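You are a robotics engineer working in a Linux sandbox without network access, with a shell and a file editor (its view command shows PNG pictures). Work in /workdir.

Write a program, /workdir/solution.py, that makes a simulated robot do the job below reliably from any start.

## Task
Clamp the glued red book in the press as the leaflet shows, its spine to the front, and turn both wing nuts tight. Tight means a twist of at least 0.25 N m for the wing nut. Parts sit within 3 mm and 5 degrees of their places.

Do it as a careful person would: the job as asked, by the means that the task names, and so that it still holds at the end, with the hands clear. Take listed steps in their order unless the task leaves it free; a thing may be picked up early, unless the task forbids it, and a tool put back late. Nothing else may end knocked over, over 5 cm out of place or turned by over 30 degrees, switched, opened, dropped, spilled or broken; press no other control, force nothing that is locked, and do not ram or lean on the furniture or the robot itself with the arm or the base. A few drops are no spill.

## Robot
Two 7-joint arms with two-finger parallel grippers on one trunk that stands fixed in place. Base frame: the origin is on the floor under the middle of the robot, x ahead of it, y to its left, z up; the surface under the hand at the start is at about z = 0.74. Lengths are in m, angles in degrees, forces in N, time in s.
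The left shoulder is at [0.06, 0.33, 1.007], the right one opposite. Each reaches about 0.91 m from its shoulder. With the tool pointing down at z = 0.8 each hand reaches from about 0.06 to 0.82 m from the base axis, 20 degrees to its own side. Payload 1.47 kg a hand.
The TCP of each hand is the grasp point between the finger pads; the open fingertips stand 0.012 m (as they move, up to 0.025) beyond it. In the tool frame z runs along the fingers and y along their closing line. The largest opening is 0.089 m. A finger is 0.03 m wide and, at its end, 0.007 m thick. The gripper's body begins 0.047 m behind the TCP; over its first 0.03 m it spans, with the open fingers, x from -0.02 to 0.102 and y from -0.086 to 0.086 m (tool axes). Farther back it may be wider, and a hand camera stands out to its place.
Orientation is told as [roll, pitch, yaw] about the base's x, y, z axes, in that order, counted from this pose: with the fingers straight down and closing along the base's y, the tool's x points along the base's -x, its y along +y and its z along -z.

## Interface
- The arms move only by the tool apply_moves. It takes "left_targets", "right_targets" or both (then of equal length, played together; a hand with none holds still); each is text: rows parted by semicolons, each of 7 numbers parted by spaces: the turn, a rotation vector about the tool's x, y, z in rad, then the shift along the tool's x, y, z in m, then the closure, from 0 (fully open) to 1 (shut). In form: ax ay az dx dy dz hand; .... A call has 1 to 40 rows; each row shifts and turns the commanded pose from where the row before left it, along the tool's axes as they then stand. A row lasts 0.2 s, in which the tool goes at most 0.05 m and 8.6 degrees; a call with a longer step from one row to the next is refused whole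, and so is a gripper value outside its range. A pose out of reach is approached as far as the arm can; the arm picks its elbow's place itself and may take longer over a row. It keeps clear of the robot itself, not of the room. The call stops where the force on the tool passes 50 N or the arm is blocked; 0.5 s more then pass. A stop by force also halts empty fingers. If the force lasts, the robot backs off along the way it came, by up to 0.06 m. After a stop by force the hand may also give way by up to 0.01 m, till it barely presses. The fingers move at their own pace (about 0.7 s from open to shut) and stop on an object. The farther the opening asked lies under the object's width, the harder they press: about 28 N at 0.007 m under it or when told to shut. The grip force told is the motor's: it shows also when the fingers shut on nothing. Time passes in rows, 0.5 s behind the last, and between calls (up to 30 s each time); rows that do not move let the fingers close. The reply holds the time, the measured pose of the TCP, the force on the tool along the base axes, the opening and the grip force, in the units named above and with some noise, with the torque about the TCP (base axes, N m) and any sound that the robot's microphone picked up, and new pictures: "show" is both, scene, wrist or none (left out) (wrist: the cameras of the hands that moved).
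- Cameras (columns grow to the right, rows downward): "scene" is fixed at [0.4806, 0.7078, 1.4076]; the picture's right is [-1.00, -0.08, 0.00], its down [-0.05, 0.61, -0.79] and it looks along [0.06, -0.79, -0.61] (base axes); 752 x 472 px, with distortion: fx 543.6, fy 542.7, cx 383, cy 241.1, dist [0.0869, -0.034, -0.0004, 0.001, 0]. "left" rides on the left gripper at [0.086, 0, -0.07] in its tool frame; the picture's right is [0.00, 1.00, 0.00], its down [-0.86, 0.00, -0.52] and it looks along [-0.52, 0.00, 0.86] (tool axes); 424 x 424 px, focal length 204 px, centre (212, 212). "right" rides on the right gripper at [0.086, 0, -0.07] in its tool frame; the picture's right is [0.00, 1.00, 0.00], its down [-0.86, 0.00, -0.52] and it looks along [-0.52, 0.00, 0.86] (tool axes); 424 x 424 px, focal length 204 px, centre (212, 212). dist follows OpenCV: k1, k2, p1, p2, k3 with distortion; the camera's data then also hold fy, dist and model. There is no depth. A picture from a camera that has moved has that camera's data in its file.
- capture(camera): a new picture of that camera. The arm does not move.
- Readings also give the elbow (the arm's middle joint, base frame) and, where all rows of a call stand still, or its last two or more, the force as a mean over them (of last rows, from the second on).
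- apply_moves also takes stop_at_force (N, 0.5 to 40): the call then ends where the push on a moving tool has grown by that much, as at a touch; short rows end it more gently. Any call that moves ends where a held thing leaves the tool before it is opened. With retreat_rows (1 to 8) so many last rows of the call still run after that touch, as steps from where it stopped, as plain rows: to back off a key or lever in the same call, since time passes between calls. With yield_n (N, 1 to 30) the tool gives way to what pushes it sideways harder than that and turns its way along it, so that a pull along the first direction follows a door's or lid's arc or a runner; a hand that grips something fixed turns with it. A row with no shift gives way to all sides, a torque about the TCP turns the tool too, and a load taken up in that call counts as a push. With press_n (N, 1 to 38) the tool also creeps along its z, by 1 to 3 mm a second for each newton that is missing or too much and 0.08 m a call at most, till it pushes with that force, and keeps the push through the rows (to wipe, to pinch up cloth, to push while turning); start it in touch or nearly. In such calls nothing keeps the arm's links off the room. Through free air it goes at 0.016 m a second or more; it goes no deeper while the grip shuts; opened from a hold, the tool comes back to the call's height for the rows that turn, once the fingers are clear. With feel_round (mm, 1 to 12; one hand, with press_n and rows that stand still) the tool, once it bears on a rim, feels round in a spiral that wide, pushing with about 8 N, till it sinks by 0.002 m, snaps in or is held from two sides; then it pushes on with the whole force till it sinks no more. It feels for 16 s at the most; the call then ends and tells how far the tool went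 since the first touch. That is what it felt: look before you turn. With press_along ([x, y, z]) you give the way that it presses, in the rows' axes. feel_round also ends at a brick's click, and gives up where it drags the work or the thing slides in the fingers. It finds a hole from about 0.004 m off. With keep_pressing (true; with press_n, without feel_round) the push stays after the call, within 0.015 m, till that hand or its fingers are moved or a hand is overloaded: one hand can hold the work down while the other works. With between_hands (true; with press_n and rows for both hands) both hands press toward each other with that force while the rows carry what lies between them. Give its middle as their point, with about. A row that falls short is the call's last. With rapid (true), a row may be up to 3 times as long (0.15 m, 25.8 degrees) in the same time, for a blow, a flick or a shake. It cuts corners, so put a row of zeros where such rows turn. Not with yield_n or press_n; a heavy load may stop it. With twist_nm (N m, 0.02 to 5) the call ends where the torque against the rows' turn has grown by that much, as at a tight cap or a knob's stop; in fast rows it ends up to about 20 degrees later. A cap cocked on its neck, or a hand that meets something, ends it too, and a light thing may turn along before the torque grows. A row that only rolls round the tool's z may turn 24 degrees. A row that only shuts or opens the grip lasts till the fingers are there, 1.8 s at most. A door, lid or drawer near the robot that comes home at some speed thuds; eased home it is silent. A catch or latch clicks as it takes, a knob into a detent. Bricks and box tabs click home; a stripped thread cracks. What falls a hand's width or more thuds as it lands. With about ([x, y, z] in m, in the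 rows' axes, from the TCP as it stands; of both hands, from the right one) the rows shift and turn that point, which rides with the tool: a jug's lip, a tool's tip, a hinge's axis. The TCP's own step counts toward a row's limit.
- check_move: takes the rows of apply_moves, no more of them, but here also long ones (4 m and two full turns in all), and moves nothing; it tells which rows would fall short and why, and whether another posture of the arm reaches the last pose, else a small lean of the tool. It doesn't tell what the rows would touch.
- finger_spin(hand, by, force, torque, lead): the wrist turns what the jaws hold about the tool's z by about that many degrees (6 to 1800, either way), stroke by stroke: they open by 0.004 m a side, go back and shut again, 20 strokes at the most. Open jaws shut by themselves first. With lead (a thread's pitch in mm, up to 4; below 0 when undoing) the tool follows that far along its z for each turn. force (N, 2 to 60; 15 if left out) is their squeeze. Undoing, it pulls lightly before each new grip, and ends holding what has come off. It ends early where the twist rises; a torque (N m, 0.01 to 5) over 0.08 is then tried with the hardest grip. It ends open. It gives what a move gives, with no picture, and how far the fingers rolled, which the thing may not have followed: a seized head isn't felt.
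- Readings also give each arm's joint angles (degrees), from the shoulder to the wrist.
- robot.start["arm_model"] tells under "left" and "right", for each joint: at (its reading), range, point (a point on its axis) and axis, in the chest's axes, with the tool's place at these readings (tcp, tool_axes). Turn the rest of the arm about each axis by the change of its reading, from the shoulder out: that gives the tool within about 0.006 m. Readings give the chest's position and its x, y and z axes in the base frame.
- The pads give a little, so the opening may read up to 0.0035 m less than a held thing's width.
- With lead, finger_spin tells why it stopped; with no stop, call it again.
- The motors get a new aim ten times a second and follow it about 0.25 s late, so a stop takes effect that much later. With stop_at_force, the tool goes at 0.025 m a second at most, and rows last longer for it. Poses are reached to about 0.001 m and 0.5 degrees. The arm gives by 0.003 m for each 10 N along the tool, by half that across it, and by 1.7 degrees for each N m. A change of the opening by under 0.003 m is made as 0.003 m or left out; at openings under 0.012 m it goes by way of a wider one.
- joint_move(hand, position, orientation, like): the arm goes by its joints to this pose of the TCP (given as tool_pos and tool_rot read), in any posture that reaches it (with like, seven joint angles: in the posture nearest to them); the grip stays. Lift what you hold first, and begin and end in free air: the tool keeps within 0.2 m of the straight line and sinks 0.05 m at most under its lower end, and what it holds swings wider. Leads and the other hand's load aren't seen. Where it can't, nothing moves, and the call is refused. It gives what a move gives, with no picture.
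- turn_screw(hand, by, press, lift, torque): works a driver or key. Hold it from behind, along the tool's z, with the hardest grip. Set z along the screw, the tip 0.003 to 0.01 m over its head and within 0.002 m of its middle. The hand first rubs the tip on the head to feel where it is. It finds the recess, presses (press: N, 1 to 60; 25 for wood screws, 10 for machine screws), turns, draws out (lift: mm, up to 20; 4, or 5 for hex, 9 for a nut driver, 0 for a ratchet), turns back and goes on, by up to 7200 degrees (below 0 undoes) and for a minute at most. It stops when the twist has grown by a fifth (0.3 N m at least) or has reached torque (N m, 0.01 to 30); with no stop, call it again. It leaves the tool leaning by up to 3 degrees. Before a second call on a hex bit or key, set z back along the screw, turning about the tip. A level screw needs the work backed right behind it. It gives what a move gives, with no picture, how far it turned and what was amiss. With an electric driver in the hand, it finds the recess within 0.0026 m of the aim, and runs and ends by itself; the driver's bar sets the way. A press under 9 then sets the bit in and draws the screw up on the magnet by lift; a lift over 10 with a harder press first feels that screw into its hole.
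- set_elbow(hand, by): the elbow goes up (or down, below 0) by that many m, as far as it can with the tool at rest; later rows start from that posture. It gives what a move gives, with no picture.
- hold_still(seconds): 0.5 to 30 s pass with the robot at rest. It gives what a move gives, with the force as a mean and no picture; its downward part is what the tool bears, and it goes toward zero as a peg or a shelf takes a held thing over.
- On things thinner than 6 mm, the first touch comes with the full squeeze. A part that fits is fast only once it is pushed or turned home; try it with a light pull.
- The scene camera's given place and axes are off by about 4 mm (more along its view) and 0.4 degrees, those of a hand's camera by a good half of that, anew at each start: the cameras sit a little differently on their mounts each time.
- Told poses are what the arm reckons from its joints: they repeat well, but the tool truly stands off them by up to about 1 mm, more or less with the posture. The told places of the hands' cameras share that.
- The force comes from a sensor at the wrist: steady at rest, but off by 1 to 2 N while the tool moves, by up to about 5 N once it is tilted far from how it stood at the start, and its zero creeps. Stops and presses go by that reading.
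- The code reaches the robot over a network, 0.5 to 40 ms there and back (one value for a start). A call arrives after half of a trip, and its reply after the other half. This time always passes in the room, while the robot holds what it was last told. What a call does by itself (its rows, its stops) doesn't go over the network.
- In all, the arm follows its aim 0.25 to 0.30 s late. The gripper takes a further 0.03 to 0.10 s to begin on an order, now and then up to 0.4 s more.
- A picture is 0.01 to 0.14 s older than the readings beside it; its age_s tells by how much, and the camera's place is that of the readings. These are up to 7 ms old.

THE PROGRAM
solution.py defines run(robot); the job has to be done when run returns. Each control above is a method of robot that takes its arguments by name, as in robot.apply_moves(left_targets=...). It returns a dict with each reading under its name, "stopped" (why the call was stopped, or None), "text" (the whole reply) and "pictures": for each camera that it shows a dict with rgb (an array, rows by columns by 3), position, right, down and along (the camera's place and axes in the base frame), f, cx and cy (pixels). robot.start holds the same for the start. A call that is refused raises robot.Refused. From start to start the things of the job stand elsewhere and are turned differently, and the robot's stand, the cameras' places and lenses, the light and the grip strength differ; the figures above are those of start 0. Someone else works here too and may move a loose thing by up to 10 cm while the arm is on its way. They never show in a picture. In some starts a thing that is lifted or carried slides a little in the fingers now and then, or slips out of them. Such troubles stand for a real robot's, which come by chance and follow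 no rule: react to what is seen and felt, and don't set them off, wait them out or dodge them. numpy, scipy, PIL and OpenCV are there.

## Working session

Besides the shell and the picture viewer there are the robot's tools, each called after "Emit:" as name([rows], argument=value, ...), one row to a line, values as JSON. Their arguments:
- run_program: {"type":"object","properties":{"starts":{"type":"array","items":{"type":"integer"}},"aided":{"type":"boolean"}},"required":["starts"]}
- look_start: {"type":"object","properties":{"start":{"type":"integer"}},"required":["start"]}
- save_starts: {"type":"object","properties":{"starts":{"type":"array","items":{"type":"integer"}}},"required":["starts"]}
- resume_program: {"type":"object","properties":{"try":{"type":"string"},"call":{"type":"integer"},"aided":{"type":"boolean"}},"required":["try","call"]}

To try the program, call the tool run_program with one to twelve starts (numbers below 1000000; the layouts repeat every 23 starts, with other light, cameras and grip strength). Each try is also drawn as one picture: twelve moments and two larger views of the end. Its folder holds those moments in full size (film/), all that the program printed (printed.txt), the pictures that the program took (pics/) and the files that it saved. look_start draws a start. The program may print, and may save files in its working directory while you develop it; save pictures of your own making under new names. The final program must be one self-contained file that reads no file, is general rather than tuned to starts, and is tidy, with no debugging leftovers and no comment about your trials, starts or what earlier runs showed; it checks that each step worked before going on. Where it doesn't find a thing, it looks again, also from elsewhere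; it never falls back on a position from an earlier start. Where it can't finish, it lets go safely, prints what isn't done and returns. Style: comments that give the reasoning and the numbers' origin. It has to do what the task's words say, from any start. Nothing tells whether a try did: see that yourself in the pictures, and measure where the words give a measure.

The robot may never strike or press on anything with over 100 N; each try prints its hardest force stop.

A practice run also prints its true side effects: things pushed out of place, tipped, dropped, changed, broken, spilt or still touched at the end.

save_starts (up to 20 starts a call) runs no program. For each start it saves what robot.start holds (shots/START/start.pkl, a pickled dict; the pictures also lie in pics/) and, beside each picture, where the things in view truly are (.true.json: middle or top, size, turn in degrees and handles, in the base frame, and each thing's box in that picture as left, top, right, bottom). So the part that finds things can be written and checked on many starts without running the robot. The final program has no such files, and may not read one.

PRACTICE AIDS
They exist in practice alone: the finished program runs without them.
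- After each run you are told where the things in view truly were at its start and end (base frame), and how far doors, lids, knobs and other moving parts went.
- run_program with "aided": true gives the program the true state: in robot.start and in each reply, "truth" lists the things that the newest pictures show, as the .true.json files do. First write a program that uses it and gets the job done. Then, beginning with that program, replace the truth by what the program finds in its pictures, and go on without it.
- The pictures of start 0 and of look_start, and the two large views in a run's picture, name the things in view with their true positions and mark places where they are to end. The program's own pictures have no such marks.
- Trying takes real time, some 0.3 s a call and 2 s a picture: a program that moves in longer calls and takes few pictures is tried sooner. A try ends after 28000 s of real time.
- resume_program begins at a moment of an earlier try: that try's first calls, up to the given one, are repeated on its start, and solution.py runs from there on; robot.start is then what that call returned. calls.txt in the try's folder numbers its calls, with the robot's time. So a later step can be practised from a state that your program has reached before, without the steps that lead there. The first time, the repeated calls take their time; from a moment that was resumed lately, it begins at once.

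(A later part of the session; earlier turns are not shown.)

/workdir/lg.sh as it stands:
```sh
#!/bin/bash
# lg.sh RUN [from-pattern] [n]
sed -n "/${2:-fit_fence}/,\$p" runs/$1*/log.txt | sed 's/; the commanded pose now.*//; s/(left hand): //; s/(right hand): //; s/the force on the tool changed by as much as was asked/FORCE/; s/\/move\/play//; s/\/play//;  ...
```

```bash
cd /workdir; for s in 0 5 7; do echo "#### $s"; ./lg.sh 030_start$s "STEP" 200 | grep -E "fit@|TROUBLE|STEP|lower|FORCE" | head -40; done
```

```text
#### 0
=== STEP 37 fence in its slot
 fit@41 _long/take/stayed/follow fence share 0.91 moved [ 0. 0.4 -0. 0. 0. 0.1] onbed [-119.5 355.1 -0.2 -0.1 -0. 98.7] est-true [-0.8 -0.8 -0.6] tilt 0 yaw -171.0
 fit@44 _long/take/stayed/follow fence share 0.88 moved [ 0.2 0.4 -0. 0. 0. -0.3] onbed [-119.9 355.2 -0.2 -0.1 -0. 98.3] est-true [-1.2 -0.6 -0.6] tilt 0 yaw -171.0
 fit@50 t/watch_load/watch_press bed share 0.85 moved [-0.5 -1. -0.1 0. -0. -0.2] onbed [ 0. 0. 0. -0. 0. -0.] est-true [-0.6 -1.9 -1.5] tilt 0 yaw -90.0
 fit@50 _long/present/watch_load fence share 0.80 moved [ 0.5 -0.5 -0.3 0.2 0.2 0.2] onbed [53.9 0.5 51.8 0.1 -2.5 0.5] est-true [-1.4 -2.5 -1. ] tilt 3 yaw 90.0
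 52 93s work/fit_fence/lower/feel l [51.4 6.1 77. ] w8.0 F[-2.4 0.2 3.7] Tz0.17 q[ 12 74 34 39 3 54 -75]
 fit@56 firm/inspect/watch_press bed share 0.93 moved [ 0. -0.1 -0.1 -0. -0. 0.1] onbed [0. 0. 0. 0. 0. 0.] est-true [-0.6 -2. -1.5] tilt 0 yaw -90.0
 fit@56 it_fence/confirm/inspect fence share 0.81 moved [ 0.6 -0.3 -0. -0. 0. 0.1] onbed [53.2 -0.3 34. -0. 0. 0.1] est-true [-0.4 -3.3 -0.8] tilt 0 yaw 90.0
=== STEP 56 book on the bed
 fit@61 _book/take/stayed/follow book share 0.84 moved [ 0.1 -0.9 0. 0. 0. -0.1] onbed [ 40.4 270.5 0.1 -0. -0.3 0.1] est-true [-0.3 -1.5 -2. ] tilt 90 yaw 0.0
 fit@64 _book/take/stayed/follow book share 0.92 moved [-0.1 -0.6 -0. 0. -0. -0. ] onbed [ 40.3 269.9 0. -0. -0.3 0. ] est-true [-0.4 -2.1 -2. ] tilt 90 yaw 0.0
 fit@70 t/watch_load/watch_press bed share 0.60 moved [-0.3 -0.4 -0. -0. -0. -0. ] onbed [ 0. 0. -0. 0. 0. -0.] est-true [-0.9 -2.4 -1.6] tilt 0 yaw -90.0
 fit@70 _book/present/watch_load book share 0.90 moved [ 0.2 -0. -0.8 -0. 0.2 -0.1] onbed [ 35.2 1.3 67.4 0.1 -69.6 -0.2] est-true [ 1. -3.1 0.9] tilt 90 yaw -1.0
 72 120s work/lay_book/lower/feel l [-73.5 -4.9 97.7] w23.9 F[-0.2 -0.7 -0.8] Tz0.04 q[ 80 64 -48 114 10 -47 -39] stopped in row 6 FORCE
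 fit@83 firm/inspect/watch_press bed share 0.87 moved [ 0.3 0.7 -0. -0. -0. 0.1] onbed [ 0. 0. 0. -0. 0. 0.] est-true [-0.5 -1.7 -1.6] tilt 0 yaw -90.0
 fit@83 lay_book/confirm/inspect book share 0.78 moved [-0.1 0.4 -1.3 -0.4 -0. 0. ] onbed [ 49.9 0.4 57.9 -0.3 -90. -0.3] est-true [ 0.7 -1.9 -1. ] tilt 90 yaw 179.0
 fit@85 firm/inspect/watch_press bed share 0.87 moved [ 0. 0. -0. -0. -0. 0.] onbed [ 0. 0. 0. -0. -0. -0.] est-true [-0.5 -1.7 -1.6] tilt 0 yaw -90.0
 fit@85 lay_book/confirm/inspect fence share 0.82 moved [ 3.7 0.4 -0. 0. 0. -0.1] onbed [56.9 0.1 34. -0. 0. 0.1] est-true [ 1.4 -1.5 -0.9] tilt 9 yaw 90.0
!!! TROUBLE work/lay_book/confirm/inspect the fence is not at its place
=== STEP 87 fence in its slot
!!! TROUBLE work/fit_fence/bring_long/take/plan the fence lies where the hand cannot take it
=== STEP 89 fence in its slot
!!! TROUBLE work/fit_fence/bring_long/take/plan the fence lies where the hand cannot take it
=== STEP 91 fence in its slot
!!! TROUBLE work/fit_fence/bring_long/take/plan the fence lies where the hand cannot take it
=== STEP 93 fence in its slot
!!! TROUBLE work/fit_fence/bring_long/take/plan the fence lies where the hand cannot take it
=== STEP 95 fence in its slot
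!!! TROUBLE work/fit_fence/bring_long/take/plan the fence lies where the hand cannot take it
=== STEP 97 fence in its slot
!!! TROUBLE work/fit_fence/bring_long/take/plan the fence lies where the hand cannot take it
=== STEP 99 fence in its slot
!!! TROUBLE work/fit_fence/bring_long/take/plan the fence lies where the hand cannot take it
=== STEP 102 fence in its slot
#### 5
=== STEP 38 fence in its slot
 fit@42 _long/take/stayed/follow fence share 0.85 moved [ 0. 0.1 -0. -0. -0. -0.5] onbed [-237.3 177.4 -9.1 -0. -0. 14.5] est-true [ 1.7 -1.1 -0.1] tilt 90 yaw -75.0
 fit@45 _long/take/stayed/follow fence share 0.93 moved [ 0.1 0.1 -0.1 -0. 0. 0.1] onbed [-237.2 177.6 -9.2 -0. -0. 14.6] est-true [ 1.7 -1. -0.2] tilt 90 yaw -75.0
 fit@51 t/watch_load/watch_press bed share 0.92 moved [ 0.2 -0.3 0. -0. -0. -0. ] onbed [-0. 0. 0. 0. 0. 0.] est-true [ 1.7 -2.5 -0.9] tilt 0 yaw -90.0
 fit@51 _long/present/watch_load fence share 0.87 moved [ 0.3 0.2 -0.5 -0.3 0. -0.1] onbed [-40.5 0.8 53.3 -0.1 -0. -0. ] est-true [ 1.2 -1.6 -0.8] tilt 90 yaw -90.0
 53 90s fit_fence/raise_fence/lower/feel l [-41.6 26.9 76.3] w31.9 F[-0.6 0.6 2.9] Tz-0.02 q[ 4 35 7 97 35 49 -104]
 fit@57 ence/inspect/watch_press bed share 0.80 moved [-0.1 0.3 0. 0. -0. -0.1] onbed [-0. 0. -0. -0. 0. 0.] est-true [ 1.6 -2.3 -0.9] tilt 0 yaw -90.0
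 fit@57 ence/raise_fence/inspect fence share 0.91 moved [ 0.8 -0.4 -0. -0. 0. 0.4] onbed [-40.1 -0.4 46. -0. 0. 0.4] est-true [ 1.5 -1.5 -0.2] tilt 90 yaw -90.0
 fit@67 t/watch_load/watch_press bed share 0.87 moved [-0.4 0.2 0. -0. -0. 0. ] onbed [-0. 0. -0. -0. 0. 0.] est-true [ 1.2 -2.1 -0.9] tilt 0 yaw -90.0
 fit@67 _long/present/watch_load fence share 0.54 moved [ 0.1 0.2 0.1 -0.1 0. -0.2] onbed [52.9 0.6 52.7 -0. 0. -0.2] est-true [ 1.1 -1.7 1.6] tilt 1 yaw -90.0
!!! TROUBLE work/fit_fence/bring_long/present/watch_load the fence is not where it should be in the fingers
=== STEP 68 fence in its slot
 fit@73 t/watch_load/watch_press bed share 0.84 moved [-0.1 -0.1 -0. -0. -0. 0.1] onbed [ 0. -0. 0. 0. -0. -0.] est-true [ 1.1 -2.1 -0.9] tilt 0 yaw -90.0
 fit@73 _long/present/watch_load fence share 0.83 moved [-0.1 0.3 0.3 -0.2 -0. -0.3] onbed [52.6 0.6 52.6 -0.1 -0. -0.3] est-true [ 0.7 -2.7 1.5] tilt 1 yaw -90.0
 76 125s work/fit_fence/lower/feel l [51.2 -3.1 87.3] w8.0 F[-0.1 0.2 0.9] Tz0.03 q[ -2 57 24 61 5 60 -82] stopped in row 9 FORCE
 fit@80 firm/inspect/watch_press bed share 0.91 moved [ 0.4 -0.2 0. -0. -0. -0. ] onbed [ 0. 0. 0. -0. 0. -0.] est-true [ 1.5 -2.4 -0.9] tilt 0 yaw -90.0
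 fit@80 it_fence/confirm/inspect fence share 0.78 moved [ 0. -0.7 0. 0. 0. -0.3] onbed [52.6 -0.7 34. 0. 0. -0.3] est-true [ 1.1 -3.3 -0.1] tilt 0 yaw -90.0
=== STEP 80 book on the bed
 fit@85 _book/take/stayed/follow book share 0.83 moved [ 0. -0.3 0. 0. 0. -0.3] onbed [ 39.8 270.4 -0.1 0. -0.2 0. ] est-true [ 2.3 -2.1 -1.6] tilt 90 yaw 0.0
 fit@88 _book/take/stayed/follow book share 0.93 moved [-0.2 -0.9 -0. -0. 0. 0. ] onbed [ 39.6 269.5 -0.1 0. -0.2 0. ] est-true [ 2. -3. -1.7] tilt 90 yaw 0.0
 fit@95 t/watch_load/watch_press bed share 0.74 moved [-0.5 1.2 0. -0. 0. -0.1] onbed [-0. 0. 0. 0. -0. 0.] est-true [ 1. -1.1 -0.9] tilt 0 yaw -90.0
 fit@95 _book/present/watch_load book share 0.89 moved [ 0.1 0.2 -1. -0.1 0.1 -0.2] onbed [ 36. 0.3 67.8 0.2 -69.9 -0.2] est-true [ 3.6 -1.8 -0.3] tilt 90 yaw -1.0
 99 157s work/lay_book/lower/feel l [-76.4 -0.8 95.8] w23.9 F[ 0.6 -0.2 -1.7] Tz-0.01 q[ 12 44 6 134 -8 -69 -86] stopped in row 6 FORCE
 fit@110 firm/inspect/watch_press bed share 0.84 moved [ 0.5 -1. 0. -0. -0. 0.2] onbed [0. 0. 0. 0. 0. 0.] est-true [ 1.5 -2.1 -0.8] tilt 0 yaw -90.0
 fit@110 lay_book/confirm/inspect book share 0.67 moved [-0.1 0. 0.2 -0.9 -0. -0. ] onbed [ 48.4 0. 57.9 -0.7 -90. -0.7] est-true [ 2.2 -2.3 -0.2] tilt 90 yaw 171.0
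 fit@112 firm/inspect/watch_press bed share 0.85 moved [-0. 0. 0. -0. -0. 0.] onbed [ 0. 0. 0. 0. 0. -0.] est-true [ 1.5 -2. -0.8] tilt 0 yaw -90.0
 fit@112 lay_book/confirm/inspect fence share 0.54 moved [0. 0.4 0. 0. 0. 0.1] onbed [52.6 -0.3 34. 0. 0. -0.2] est-true [ 1.1 -2.5 -0. ] tilt 0 yaw -90.0
!!! TROUBLE work/lay_book/confirm/inspect the fence is not at its place
=== STEP 114 fence in its slot
!!! TROUBLE work/fit_fence/bring_long/take/plan the fence lies where the hand cannot take it
=== STEP 116 fence in its slot
!!! TROUBLE work/fit_fence/bring_long/take/plan the fence lies where the hand cannot take it
=== STEP 118 fence in its slot
!!! TROUBLE work/fit_fence/bring_long/take/plan the fence lies where the hand cannot take it
=== STEP 120 fence in its slot
!!! TROUBLE work/fit_fence/bring_long/take/plan the fence lies where the hand cannot take it
=== STEP 122 fence in its slot
!!! TROUBLE work/fit_fence/bring_long/take/plan the fence lies where the hand cannot take it
=== STEP 124 fence in its slot
!!! TROUBLE work/fit_fence/bring_long/take/plan the fence lies where the hand cannot take it
#### 7
=== STEP 40 fence in its slot
 fit@44 _long/take/stayed/follow fence share 0.90 moved [-0.1 -0.2 0. 0. -0. -0.1] onbed [-177.1 270.4 -0.1 -0. 0. 179.9] est-true [-0.1 -0.4 -0.2] tilt 0 yaw -90.0
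 fit@47 _long/take/stayed/follow fence share 0.90 moved [ 0.3 -0.2 -0. 0. 0. 0.3] onbed [-177.3 270.5 -0.1 0. -0. -179.8] est-true [-0.3 -0.2 -0.2] tilt 0 yaw -90.0
 fit@53 t/watch_load/watch_press bed share 0.86 moved [-0.3 -0.4 0.1 -0. -0. -0.1] onbed [ 0. -0. 0. -0. -0. 0.] est-true [-0.1 -1.1 -1. ] tilt 0 yaw -90.0
 fit@53 _long/present/watch_load fence share 0.46 moved [ 0.3 0. 0.3 -0.2 0.1 0.2] onbed [52.6 0.5 52.2 -0.1 -4. 0.4] est-true [-0.6 -0.7 -0.2] tilt 4 yaw 90.0
!!! TROUBLE work/fit_fence/bring_long/present/watch_load the fence is not where it should be in the fingers
=== STEP 54 fence in its slot
 fit@59 t/watch_load/watch_press bed share 0.89 moved [ 0.1 0.1 0. -0. -0. 0. ] onbed [-0. -0. 0. 0. -0. 0.] est-true [-0. -1. -1.] tilt 0 yaw -90.0
 fit@59 _long/present/watch_load fence share 0.79 moved [ 0.1 -0.1 0.4 -0.3 0. 0. ] onbed [52.7 0. 52.7 -0.1 -3.9 0. ] est-true [-0.4 -1. 0.4] tilt 4 yaw 90.0
 61 102s work/fit_fence/lower/feel l [50.5 7.2 77.5] w8.0 F[0.5 0.1 2.4] Tz0.03 q[ -1 70 26 41 6 64 -86]
 fit@65 firm/inspect/watch_press bed share 0.86 moved [ 0.2 0.1 0. -0. -0. -0. ] onbed [ 0. -0. 0. 0. -0. 0.] est-true [ 0.1 -0.9 -0.9] tilt 0 yaw -90.0
 fit@65 it_fence/confirm/inspect fence share 0.77 moved [ 0.3 -0.1 -0. -0. -0. -0.1] onbed [52.9 -0.1 34. -0. -0. -0.1] est-true [-0. -1.1 -0.2] tilt 0 yaw 90.0
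=== STEP 65 book on the bed
 fit@70 _book/take/stayed/follow book share 0.86 moved [-0.1 -0.6 0. 0. -0. -0.2] onbed [ 40. 269.9 -0.2 0. -0.2 0. ] est-true [ 0.2 -1.1 -1.7] tilt 90 yaw 0.0
 fit@73 _book/take/stayed/follow book share 0.87 moved [ 0.1 -0.3 0. -0. 0. 0.1] onbed [ 40.1 269.6 -0.1 0. -0.2 0.1] est-true [ 0.3 -1.3 -1.7] tilt 90 yaw 0.0
 fit@79 t/watch_load/watch_press bed share 0.73 moved [ 0.8 -0.2 0. -0. 0. 0.2] onbed [ 0. -0. 0. -0. 0. 0.] est-true [ 0.9 -1.1 -0.9] tilt 0 yaw -90.0
 fit@79 _book/present/watch_load book share 0.83 moved [ 0.1 -0.4 0.2 -0.2 0.1 -0.1] onbed [ 33.1 -0.5 67.9 -0.2 -70. -0.5] est-true [ 2.6 -1.1 -0.2] tilt 90 yaw -1.0
 81 129s work/lay_book/lower/feel l [-72.9 -2.4 96.6] w24.1 F[ 0.6 -0.2 -1.2] Tz-0.01 q[ -12 52 33 125 -8 -59 -107] stopped in row 6 FORCE
 fit@92 firm/inspect/watch_press bed share 0.86 moved [-0.9 0.2 0.1 0. -0. -0. ] onbed [-0. 0. 0. 0. -0. -0.] est-true [ 0. -0.8 -0.8] tilt 0 yaw -90.0
 fit@92 lay_book/confirm/inspect book share 0.72 moved [-0.1 -0.3 -1. -0.4 -0. 0. ] onbed [ 49.6 -0.3 57.9 -0.4 -90. -0.3] est-true [ 1. -0.8 -0.2] tilt 90 yaw -173.0
 fit@94 firm/inspect/watch_press bed share 0.87 moved [-0. -0. 0.1 0. -0. 0. ] onbed [ 0. -0. 0. -0. 0. 0.] est-true [ 0. -0.9 -0.8] tilt 0 yaw -90.0
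 fit@94 lay_book/confirm/inspect fence share 0.89 moved [-3.9 0.3 -0. -0. -0. 0.1] onbed [48.9 0.3 34. -0. -0. -0. ] est-true [-6. -0.6 -0.1] tilt 9 yaw 90.0
!!! TROUBLE work/lay_book/confirm/inspect the fence is not at its place
=== STEP 96 fence in its slot
!!! TROUBLE work/fit_fence/bring_long/take/plan the fence lies where the hand cannot take it
=== STEP 98 fence in its slot
!!! TROUBLE work/fit_fence/bring_long/take/plan the fence lies where the hand cannot take it
=== STEP 100 fence in its slot
!!! TROUBLE work/fit_fence/bring_long/take/plan the fence lies where the hand cannot take it
=== STEP 102 fence in its slot
!!! TROUBLE work/fit_fence/bring_long/take/plan the fence lies where the hand cannot take it
=== STEP 104 fence in its slot
!!! TROUBLE work/fit_fence/bring_long/take/plan the fence lies where the hand cannot take it
=== STEP 106 fence in its slot
!!! TROUBLE work/fit_fence/bring_long/take/plan the fence lies where the hand cannot take it
=== STEP 109 fence in its slot
```

```bash
cd /workdir; ./lg.sh 030_start1 "STEP.*right wing nut on" 70; cat ov.py
```

```text
=== STEP 190 right wing nut on its rod
191 280s ut/bring_round/take/travel/cross r [ -2.1 101.5 209.9] w32.9 F[ 0. 0.4 -0.4] Tz-0.03 q[ 58 31 -22 96 31 17 -22]
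192 283s rt_nut/bring_round/take/travel/cross/swing r [-159.1 -215.9 211.6] w32.9 F[-0.2 -0.9 -0.7] Tz0.05 q[ 19 -2 17 126 -42 70 120]
193 285s ut/bring_round/take/travel/cross r [-160.1 -215.6 90.4] w45.0 F[-0.2 -0.7 -0.4] Tz0.06 q[ 19 11 16 131 -53 59 135]
 fit@195 round/take/stayed/follow wing nut share 0.96 moved [-0.6 0.3 0. 0. -0. -0.2] onbed [-156. -220.5 -0.3 0.1 -0. -153.9] est-true [-0.8 0.5 -1.5] tilt 0 yaw 116.0
196 289s work/start_nut/bring_round/take r [-158.8 -214.9 30.7] w45.0 F[ 0. -0.9 -0.6] Tz0.04 q[ 20 20 14 130 -59 55 143]
 fit@198 round/take/stayed/follow wing nut share 0.92 moved [ 0.1 -0. 0. -0. -0. 0.1] onbed [-156.1 -220.5 -0.3 0.1 -0. -153.8] est-true [-0.8 0.5 -1.5] tilt 0 yaw 116.0
199 291s work/start_nut/bring_round/take/grip r [-158.7 -214.9 30.9] w20.8 F[-0.3 -1.2 0. ] Tz0.06 q[ 20 20 14 130 -59 55 143]
200 294s bring_round/present/travel/cross r [-159.1 -214.5 214.8] w20.8 F[ 0. -0.9 -0.6] Tz0.03 q[ 19 -2 16 126 -42 70 120]
203 299s ring_round/present/travel/cross/swing r [ -37. -119.7 215. ] w20.8 F[ 0.5 -0.4 -1.2] Tz0.05 q[ 13 4 10 132 -3 4 2]
204 300s bring_round/present/travel/cross r [ -37.5 -119. 168.6] w20.8 F[ 0. -0.2 -0.8] Tz0.01 q[ 18 10 3 134 -11 -4 9]
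 fit@206 t/watch_load/watch_press bed share 0.93 moved [ 0.8 -0. 0. 0. -0. -0.1] onbed [ 0. 0. 0. -0. -0. 0.] est-true [-0.5 0.8 -1.7] tilt 0 yaw -90.0
 fit@206 round/present/watch_load wing nut share 0.87 moved [-0.7 0.3 0.2 0.1 -0.1 -0.2] onbed [ -33.1 -117. 137.8 -0.1 -0.1 -67.2] est-true [-0.8 -0.1 -0.6] tilt 0 yaw -157.0
207 303s /start_nut/bring_round/present/settle r [ -36.5 -120.2 168.5] w20.8 F[ 0.2 -0.1 -0.6] Tz0.00 q[ 17 10 4 134 -10 -4 8]
208 305s work/start_nut/bring_round/settle r [ -4. -106.4 164.8] w20.8 F[-0.1 -0.4 -0.7] Tz0.04 q[ 18 16 4 126 -10 -2 8]
209 306s work/start_nut/bring_round/settle r [ -4.5 -106.9 164. ] w20.8 F[ 0.4 -0.2 -0.4] Tz0.04 q[ 18 16 4 126 -10 -2 8]
210 308s work/start_nut/bring_round/settle r [ -4.4 -106.8 163.8] w20.8 F[ 0.1 -0.2 -0.6] Tz0.01 q[ 18 16 4 126 -10 -2 8]
211 310s work/start_nut/bring_round/settle r [ -4.8 -106.8 163.8] w20.8 F[ 0.2 0.1 -0.9] Tz0.00 q[ 18 16 4 126 -10 -2 8]
212 311s work/start_nut/bring_round/settle r [ -4.1 -107.7 163.6] w20.8 F[-0.1 0.2 -0.5] Tz-0.01 q[ 18 16 4 126 -10 -2 8]
213 313s work/start_nut/bring_round/settle r [ -4.6 -107.1 163.8] w20.8 F[-0.2 -0.2 -0.9] Tz0.01 q[ 18 16 4 126 -10 -2 8]
214 314s work/start_nut/lower/feel r [ -4.5 -107.4 158.9] w20.8 F[ 0.1 -0.6 -2.7] Tz-0.01 q[ 18 16 3 126 -10 -3 8] stopped in row 3 FORCE
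215 315s work/start_nut/feel r [ -3.7 -107.1 158.8] w20.5 F[ 1.2 -0.1 -1.1] Tz0.01 q[ 18 16 3 126 -10 -3 8] stopped in row 2 FORCE
216 316s work/start_nut/let_go/grip r [ -4.6 -106.7 159. ] w32.5 F[-0.1 0.2 0. ] Tz-0.02 q[ 18 16 3 126 -10 -3 8]
217 317s work/start_nut/let_go r [ -5. -106.8 193.8] w32.5 F[ 0. -0.2 -0.1] Tz0.02 q[ 15 12 7 126 -8 2 6]
 fit@219 firm/inspect/watch_press bed share 0.80 moved [-0.1 0. 0. 0. 0. 0.2] onbed [ 0. 0. 0. -0. 0. 0.] est-true [-0.7 0.8 -1.7] tilt 0 yaw -90.0
 fit@219 tart_nut/confirm/inspect wing nut share 0.93 moved [-0.1 -0.3 0. 0. -0. 11. ] onbed [ -0.3 -105. 127.8 -0. -0. -56.1] est-true [-0.8 0.8 -1.6] tilt 0 yaw -146.0
!!! TROUBLE work/start_nut/confirm/inspect the wing nut is not at its place
220 319s work/back_off/grip r [ -4.7 -106.9 193.7] w44.3 F[-0.3 -0.2 0.1] Tz0.01 q[ 15 12 7 126 -8 2 6]
221 321s work/back_off r [ -21.8 -115.1 216.9] w44.3 F[ 0.6 -0.1 -0.4] Tz0.03 q[ 12 6 10 129 -4 5 3]
=== STEP 221 right wing nut on its rod
222 322s rt_nut/bring_round/take/travel/cross/swing r [ -2.8 -107.1 218.7] w44.3 F[ 0.1 0.1 -0.2] Tz-0.01 q[ 30 10 -6 121 36 12 -42]
223 323s ut/bring_round/take/travel/cross r [ -3.1 -107.1 218.5] w44.3 F[ 0.1 0.1 -0.4] Tz0.00 q[ 30 10 -6 121 36 12 -42]
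 fit@225 round/take/stayed/follow wing nut share 0.92 moved [-0.1 -0.2 0. -0. 0. -0.1] onbed [ -0.5 -105. 127.8 -0. -0. -56.2] est-true [-1. 0.8 -1.6] tilt 0 yaw -146.0
226 327s work/start_nut/bring_round/take r [ -3.6 -107.3 159.1] w44.3 F[ 0.2 0.4 -0.5] Tz-0.02 q[ 22 17 4 121 52 5 -58]
 fit@228 round/take/stayed/follow wing nut share 0.88 moved [-0.1 -0. 0. 0. -0. -0.2] onbed [ -0.6 -104.9 127.8 -0. -0. -56.4] est-true [-1.1 0.9 -1.6] tilt 0 yaw -146.0
229 329s work/start_nut/bring_round/take/grip r [ -3.5 -107.8 159.1] w20.8 F[ 0.9 -1.1 -0.6] Tz0.00 q[ 22 17 4 121 52 5 -58]
230 331s bring_round/present/travel/cross r [ -3.7 -107.2 212.4] w21.1 F[ 0.7 0.3 -0.2] Tz0.02 q[ 29 10 -5 121 37 11 -44]
231 332s nut/bring_round/present/travel/cross/swing r [ -36.1 -119.3 211.9] w21.1 F[ 0.6 0.3 -1. ] Tz0.01 q[ 23 4 0 132 1 4 -1]
232 334s bring_round/present/travel/cross r [ -36.2 -119.7 168.8] w21.1 F[ 0.3 0.3 -0.5] Tz-0.01 q[ 22 10 0 134 1 -3 -1]
 fit@234 t/watch_load/watch_press bed share 0.84 moved [-0.9 0.3 0. 0. 0. -0.5] onbed [-0. 0. 0. -0. -0. 0.] est-true [ 0.4 0.1 -3.7] tilt 1 yaw -91.0
 fit@234 round/present/watch_load wing nut share 0.86 moved [-0.9 -0.3 0.8 -0.1 -0.4 -0.2] onbed [ -30.9 -118.4 138.2 -0.4 -0.4 -66.8] est-true [-1.3 0.1 -0.1] tilt 2 yaw -157.0
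235 336s /start_nut/bring_round/present/settle r [ -37.3 -120.3 167.6] w21.1 F[-0.2 -0.2 -0.8] Tz0.01 q[ 21 10 2 134 2 -4 -2]
236 338s work/start_nut/bring_round/settle r [ -9. -106.6 165.5] w19.5 F[ 0.2 0.3 -0.8] Tz-0.01 q[ 22 15 1 127 2 -1 -1] stops so far: 1, the hardest at 50 N stopped in row 6 the force on the tool passed its limit at 50 N (the readings are from after the stop);
!!! TROUBLE work/start_nut/bring_round/settle/arrive the right arm did not get where it should
237 340s work/back_off r [ -8.5 -106.7 195.5] w19.5 F[-0.2 -0.1 -1. ] Tz0.00 q[ 23 11 0 126 1 3 0] stops so far: 1, the hardest at 50 N
=== STEP 237 right wing nut on its rod
238 341s bring_round/present/travel/cross r [ -8.6 -106.6 210.8] w19.5 F[ 0.2 0. -0.9] Tz0.01 q[ 23 10 0 125 1 6 0] stops so far: 1, the hardest at 50 N
239 342s nut/bring_round/present/travel/cross/swing r [ -37.4 -121.5 211.1] w19.5 F[ 0.3 0. -0.7] Tz0.01 q[ 22 4 1 132 2 4 -2] stops so far: 1, the hardest at 50 N
240 343s bring_round/present/travel/cross r [ -37.2 -121.2 167.8] w19.5 F[ 0.3 -0.2 -1. ] Tz0.03 q[ 20 10 4 134 5 -4 -5] stops so far: 1, the hardest at 50 N
 fit@242 t/watch_load/watch_press bed share 0.92 moved [ 0.8 -0.3 0. 0. -0. 0.2] onbed [ 0. -0. 0. -0. 0. -0.] est-true [-0.8 -0.2 -1.6] tilt 0 yaw -90.0
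 fit@242 round/present/watch_load wing nut share 0.31 moved [0.5 0.3 0.1 0. 0.1 0.1] onbed [ -33. -118.9 137.1 0.2 0.1 -66.9] est-true [-5.2 -2. -0.3] tilt 5 yaw -136.0
!!! TROUBLE work/start_nut/bring_round/present/watch_load the wing nut is not where it should be in the fingers
243 346s work/back_off r [ -37.3 -121.4 198. ] w19.5 F[ 0.2 0.2 -0.7] Tz-0.01 q[ 21 6 3 133 4 1 -4] stops so far: 1, the hardest at 50 N
=== STEP 243 right wing nut on its rod
244 346s bring_round/present/travel/cross r [ -36.9 -121.1 211.4] w19.5 F[ 0.2 -0.4 -1. ] Tz0.04 q[ 21 4 2 132 4 4 -3] stops so far: 1, the hardest at 50 N
245 348s nut/bring_round/present/travel/cross/swing r [ -36.3 -120.7 211.3] w19.5 F[ 0.5 -0.4 -0.6] Tz0.04 q[ 36 4 -12 132 9 4 -8] stops so far: 1, the hardest at 50 N
246 349s bring_round/present/travel/cross r [ -36.2 -121. 167.6] w19.5 F[ 0.3 -0.3 -0.8] Tz0.04 q[ 27 10 -2 133 21 -3 -18] stops so far: 1, the hardest at 50 N
 fit@248 t/watch_load/watch_press bed share 0.91 moved [ 0.1 0.2 0. 0. -0. 0. ] onbed [ 0. 0. 0. -0. 0. 0.] est-true [-0.6 0.1 -1.6] tilt 0 yaw -90.0
 fit@248 round/present/watch_load wing nut share 0.35 moved [-0.2 -0.3 0.5 0. -0. 0. ] onbed [ -32.8 -118.8 137.5 0.1 0. -67. ] est-true [-5.8 -0.7 0.1] tilt 5 yaw -136.0
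!!! TROUBLE work/start_nut/bring_round/present/watch_load the wing nut is not where it should be in the fingers
249 352s work/back_off r [ -36.1 -121. 197.7] w19.5 F[ 0.5 0.2 -0.8] Tz0.02 q[ 34 6 -10 133 14 2 -12] stops so far: 1, the hardest at 50 N
=== STEP 249 right wing nut on its rod
250 352s bring_round/present/travel/cross r [ -36.2 -120.9 211.5] w19.5 F[-0.6 0. -1.1] Tz-0.01 q[ 36 4 -12 132 10 4 -8] stops so far: 1, the hardest at 50 N
251 353s nut/bring_round/present/travel/cross/swing r [ -36.2 -120.5 211.6] w19.5 F[ 0.3 0. -0.5] Tz0.03 q[ 45 5 -20 132 14 4 -11] stops so far: 1, the hardest at 50 N
252 354s bring_round/present/travel/cross r [ -36. -121.2 167.3] w19.5 F[-0.1 0.1 -0.8] Tz-0.01 q[ 33 10 -6 132 30 -3 -26] stops so far: 1, the hardest at 50 N
 fit@254 t/watch_load/watch_press bed share 0.93 moved [-0.1 -0. 0. 0. -0. -0. ] onbed [ 0. 0. 0. -0. 0. -0.] est-true [-0.7 0. -1.6] tilt 0 yaw -90.0
 fit@254 round/present/watch_load wing nut share 0.34 moved [ 0.4 -0.5 0.2 0.2 0.1 0.1] onbed [ -32.6 -119.4 137.3 0.3 -0. -66.9] est-true [-5.7 -2.2 -0.1] tilt 5 yaw -136.0
!!! TROUBLE work/start_nut/bring_round/present/watch_load the wing nut is not where it should be in the fingers
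255 357s work/back_off r [ -36.2 -120.5 197.8] w19.5 F[-0.2 0.7 -0.3] Tz-0.05 q[ 43 6 -18 132 19 2 -16] stops so far: 1, the hardest at 50 N
=== STEP 255 right wing nut on its rod
import sys,glob,tools
d=glob.glob(f'runs/{sys.argv[1]}*')[0];f=sorted(glob.glob(d+'/o*.jpg'))
if len(sys.argv)>2: f=[f'{d}/o{int(n):03d}.jpg' for n in sys.argv[2:]]
else: f=f[-2:]
tools.sheet(f,'v/s.png',cols=min(len(f),2 if len(f)<=4 else 3),k=1 if len(f)<=2 else .75,flip=False)
```

```bash
cd /workdir; python3 ov.py 030_start7 53 59 92 94; ./lg.sh 030_start7 "^ *48 " 22 | cut -c1-200;  ./lg.sh 030_start1 "STEP.*book" 60 | grep fit@ | sed -n 4,9p
```

```text
 48 80s work/fit_fence/bring_long/take/grip l [-176.6 263.9 43. ] w8.0 F[ 0.1 -0.2 0.4] Tz-0.01 q[ 25 26 -22 119 -30 44 119]
 49 83s /bring_long/present/travel/cross l [-176.3 264.2 250.1] w8.0 F[ 0. 0. -0.2] Tz0.00 q[ 27 7 -21 107 -29 72 107]
 50 88s ence/bring_long/present/travel/cross/swing l [ 47.2 8.3 249.9] w8.0 F[ 0.1 -0.1 -0.1] Tz0.00 q[ -1 58 27 36 6 74 -80]
 51 90s /bring_long/present/travel/cross l [49.9 7.5 94.5] w8.0 F[ 0. 0.1 -0.1] Tz-0.01 q[ -1 68 26 41 6 65 -86]
 fit@53 t/watch_load/watch_press bed share 0.86 moved [-0.3 -0.4 0.1 -0. -0. -0.1] onbed [ 0. -0. 0. -0. -0. 0.] est-true [-0.1 -1.1 -1. ] tilt 0 yaw -90.0
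 fit@53 _long/present/watch_load fence share 0.46 moved [ 0.3 0. 0.3 -0.2 0.1 0.2] onbed [52.6 0.5 52.2 -0.1 -4. 0.4] est-true [-0.6 -0.7 -0.2] tilt 4 yaw 90.0
!!! TROUBLE work/fit_fence/bring_long/present/watch_load the fence is not where it should be in the fingers
 54 93s work/back_off l [ 50.3 7.5 125.2] w8.0 F[ 0.2 -0.3 -0.1] Tz0.00 q[ -1 67 26 37 5 69 -84]
=== STEP 54 fence in its slot
 55 95s /bring_long/present/travel/cross l [ 48.1 8.4 224.5] w8.0 F[-0.1 -0.1 0.2] Tz0.01 q[ -1 60 27 35 6 74 -81]
 56 96s ence/bring_long/present/travel/cross/swing l [ 48.1 8.3 224.2] w8.0 F[ 0.3 -0.4 0. ] Tz-0.01 q[ -1 60 27 35 6 74 -81]
 57 98s /bring_long/present/travel/cross l [50.4 7.2 95.9] w8.0 F[ 0.1 -0.6 -0.1] Tz0.00 q[ -1 69 26 40 6 66 -86]
 fit@59 t/watch_load/watch_press bed share 0.89 moved [ 0.1 0.1 0. -0. -0. 0. ] onbed [-0. -0. 0. 0. -0. 0.] est-true [-0. -1. -1.] tilt 0 yaw -90.0
 fit@59 _long/present/watch_load fence share 0.79 moved [ 0.1 -0.1 0.4 -0.3 0. 0. ] onbed [52.7 0. 52.7 -0.1 -3.9 0. ] est-true [-0.4 -1. 0.4] tilt 4 yaw 90.0
 60 100s k/fit_fence/bring_long/present/settle l [50. 7.3 94. ] w8.0 F[ 0. -0.8 -0.2] Tz0.02 q[ -1 69 26 40 6 66 -86]
 61 102s work/fit_fence/lower/feel l [50.5 7.2 77.5] w8.0 F[0.5 0.1 2.4] Tz0.03 q[ -1 70 26 41 6 64 -86]
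 62 103s work/fit_fence/let_go/grip l [50.3 8. 76.5] w19.9 F[0.9 0.2 3.2] Tz0.00 q[ -2 69 26 42 6 64 -87]
 63 105s work/fit_fence/let_go l [ 49.5 7.6 120. ] w19.9 F[ 0.1 -0.4 0.2] Tz0.01 q[ -1 67 26 38 6 68 -85]
 fit@65 firm/inspect/watch_press bed share 0.86 moved [ 0.2 0.1 0. -0. -0. -0. ] onbed [ 0. -0. 0. 0. -0. 0.] est-true [ 0.1 -0.9 -0.9] tilt 0 yaw -90.0
 fit@65 it_fence/confirm/inspect fence share 0.77 moved [ 0.3 -0.1 -0. -0. -0. -0.1] onbed [52.9 -0.1 34. -0. -0. -0.1] est-true [-0. -1.1 -0.2] tilt 0 yaw 90.0
=== STEP 65 book on the bed
 66 107s work/lay_book/take/travel/cross l [ 49.4 7.2 210.7] w19.9 F[0.1 0.2 0.1] Tz0.01 q[ -1 61 26 36 6 73 -81]
 fit@69 _book/present/watch_load book share 0.87 moved [-0.1 -0.3 0.1 -0.2 -0.1 0.1] onbed [ 33.1 0.2 66.8 -0.4 -69.9 0.1] est-true [ 1.7 0.2 -1.2] tilt 90 yaw 1.0
 fit@82 firm/inspect/watch_press bed share 0.82 moved [-0.8 -0.3 0.1 -0. -0. 0.1] onbed [-0. 0. 0. 0. 0. -0.] est-true [-0.7 0.3 -1.8] tilt 0 yaw -90.0
 fit@82 lay_book/confirm/inspect book share 0.72 moved [-0.1 -0.1 -0.5 -0.7 -0. 0. ] onbed [ 49.1 -0.1 57.9 -0.5 -90. -0.5] est-true [-0.3 -0.2 -1.2] tilt 90 yaw 172.0
 fit@84 firm/inspect/watch_press bed share 0.82 moved [ 0. 0. 0. -0. -0. -0.] onbed [ 0. 0. 0. -0. -0. -0.] est-true [-0.7 0.3 -1.8] tilt 0 yaw -90.0
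 fit@84 lay_book/confirm/inspect fence share 0.90 moved [ 0.9 -0.3 -0. -0. 0. -0. ] onbed [53.6 -0.7 34. 0. 0. -0.3] est-true [-1.2 -0.5 -1.1] tilt 1 yaw -90.0
 fit@89 _long/take/stayed/follow pressing board share 0.97 moved [-0.4 -0. -0.2 -0. -0. 0.1] onbed [-56. 324.1 -0.4 -0.1 -0. 163.1] est-true [-0.1 0.5 -1.4] tilt 0 yaw -107.0
```

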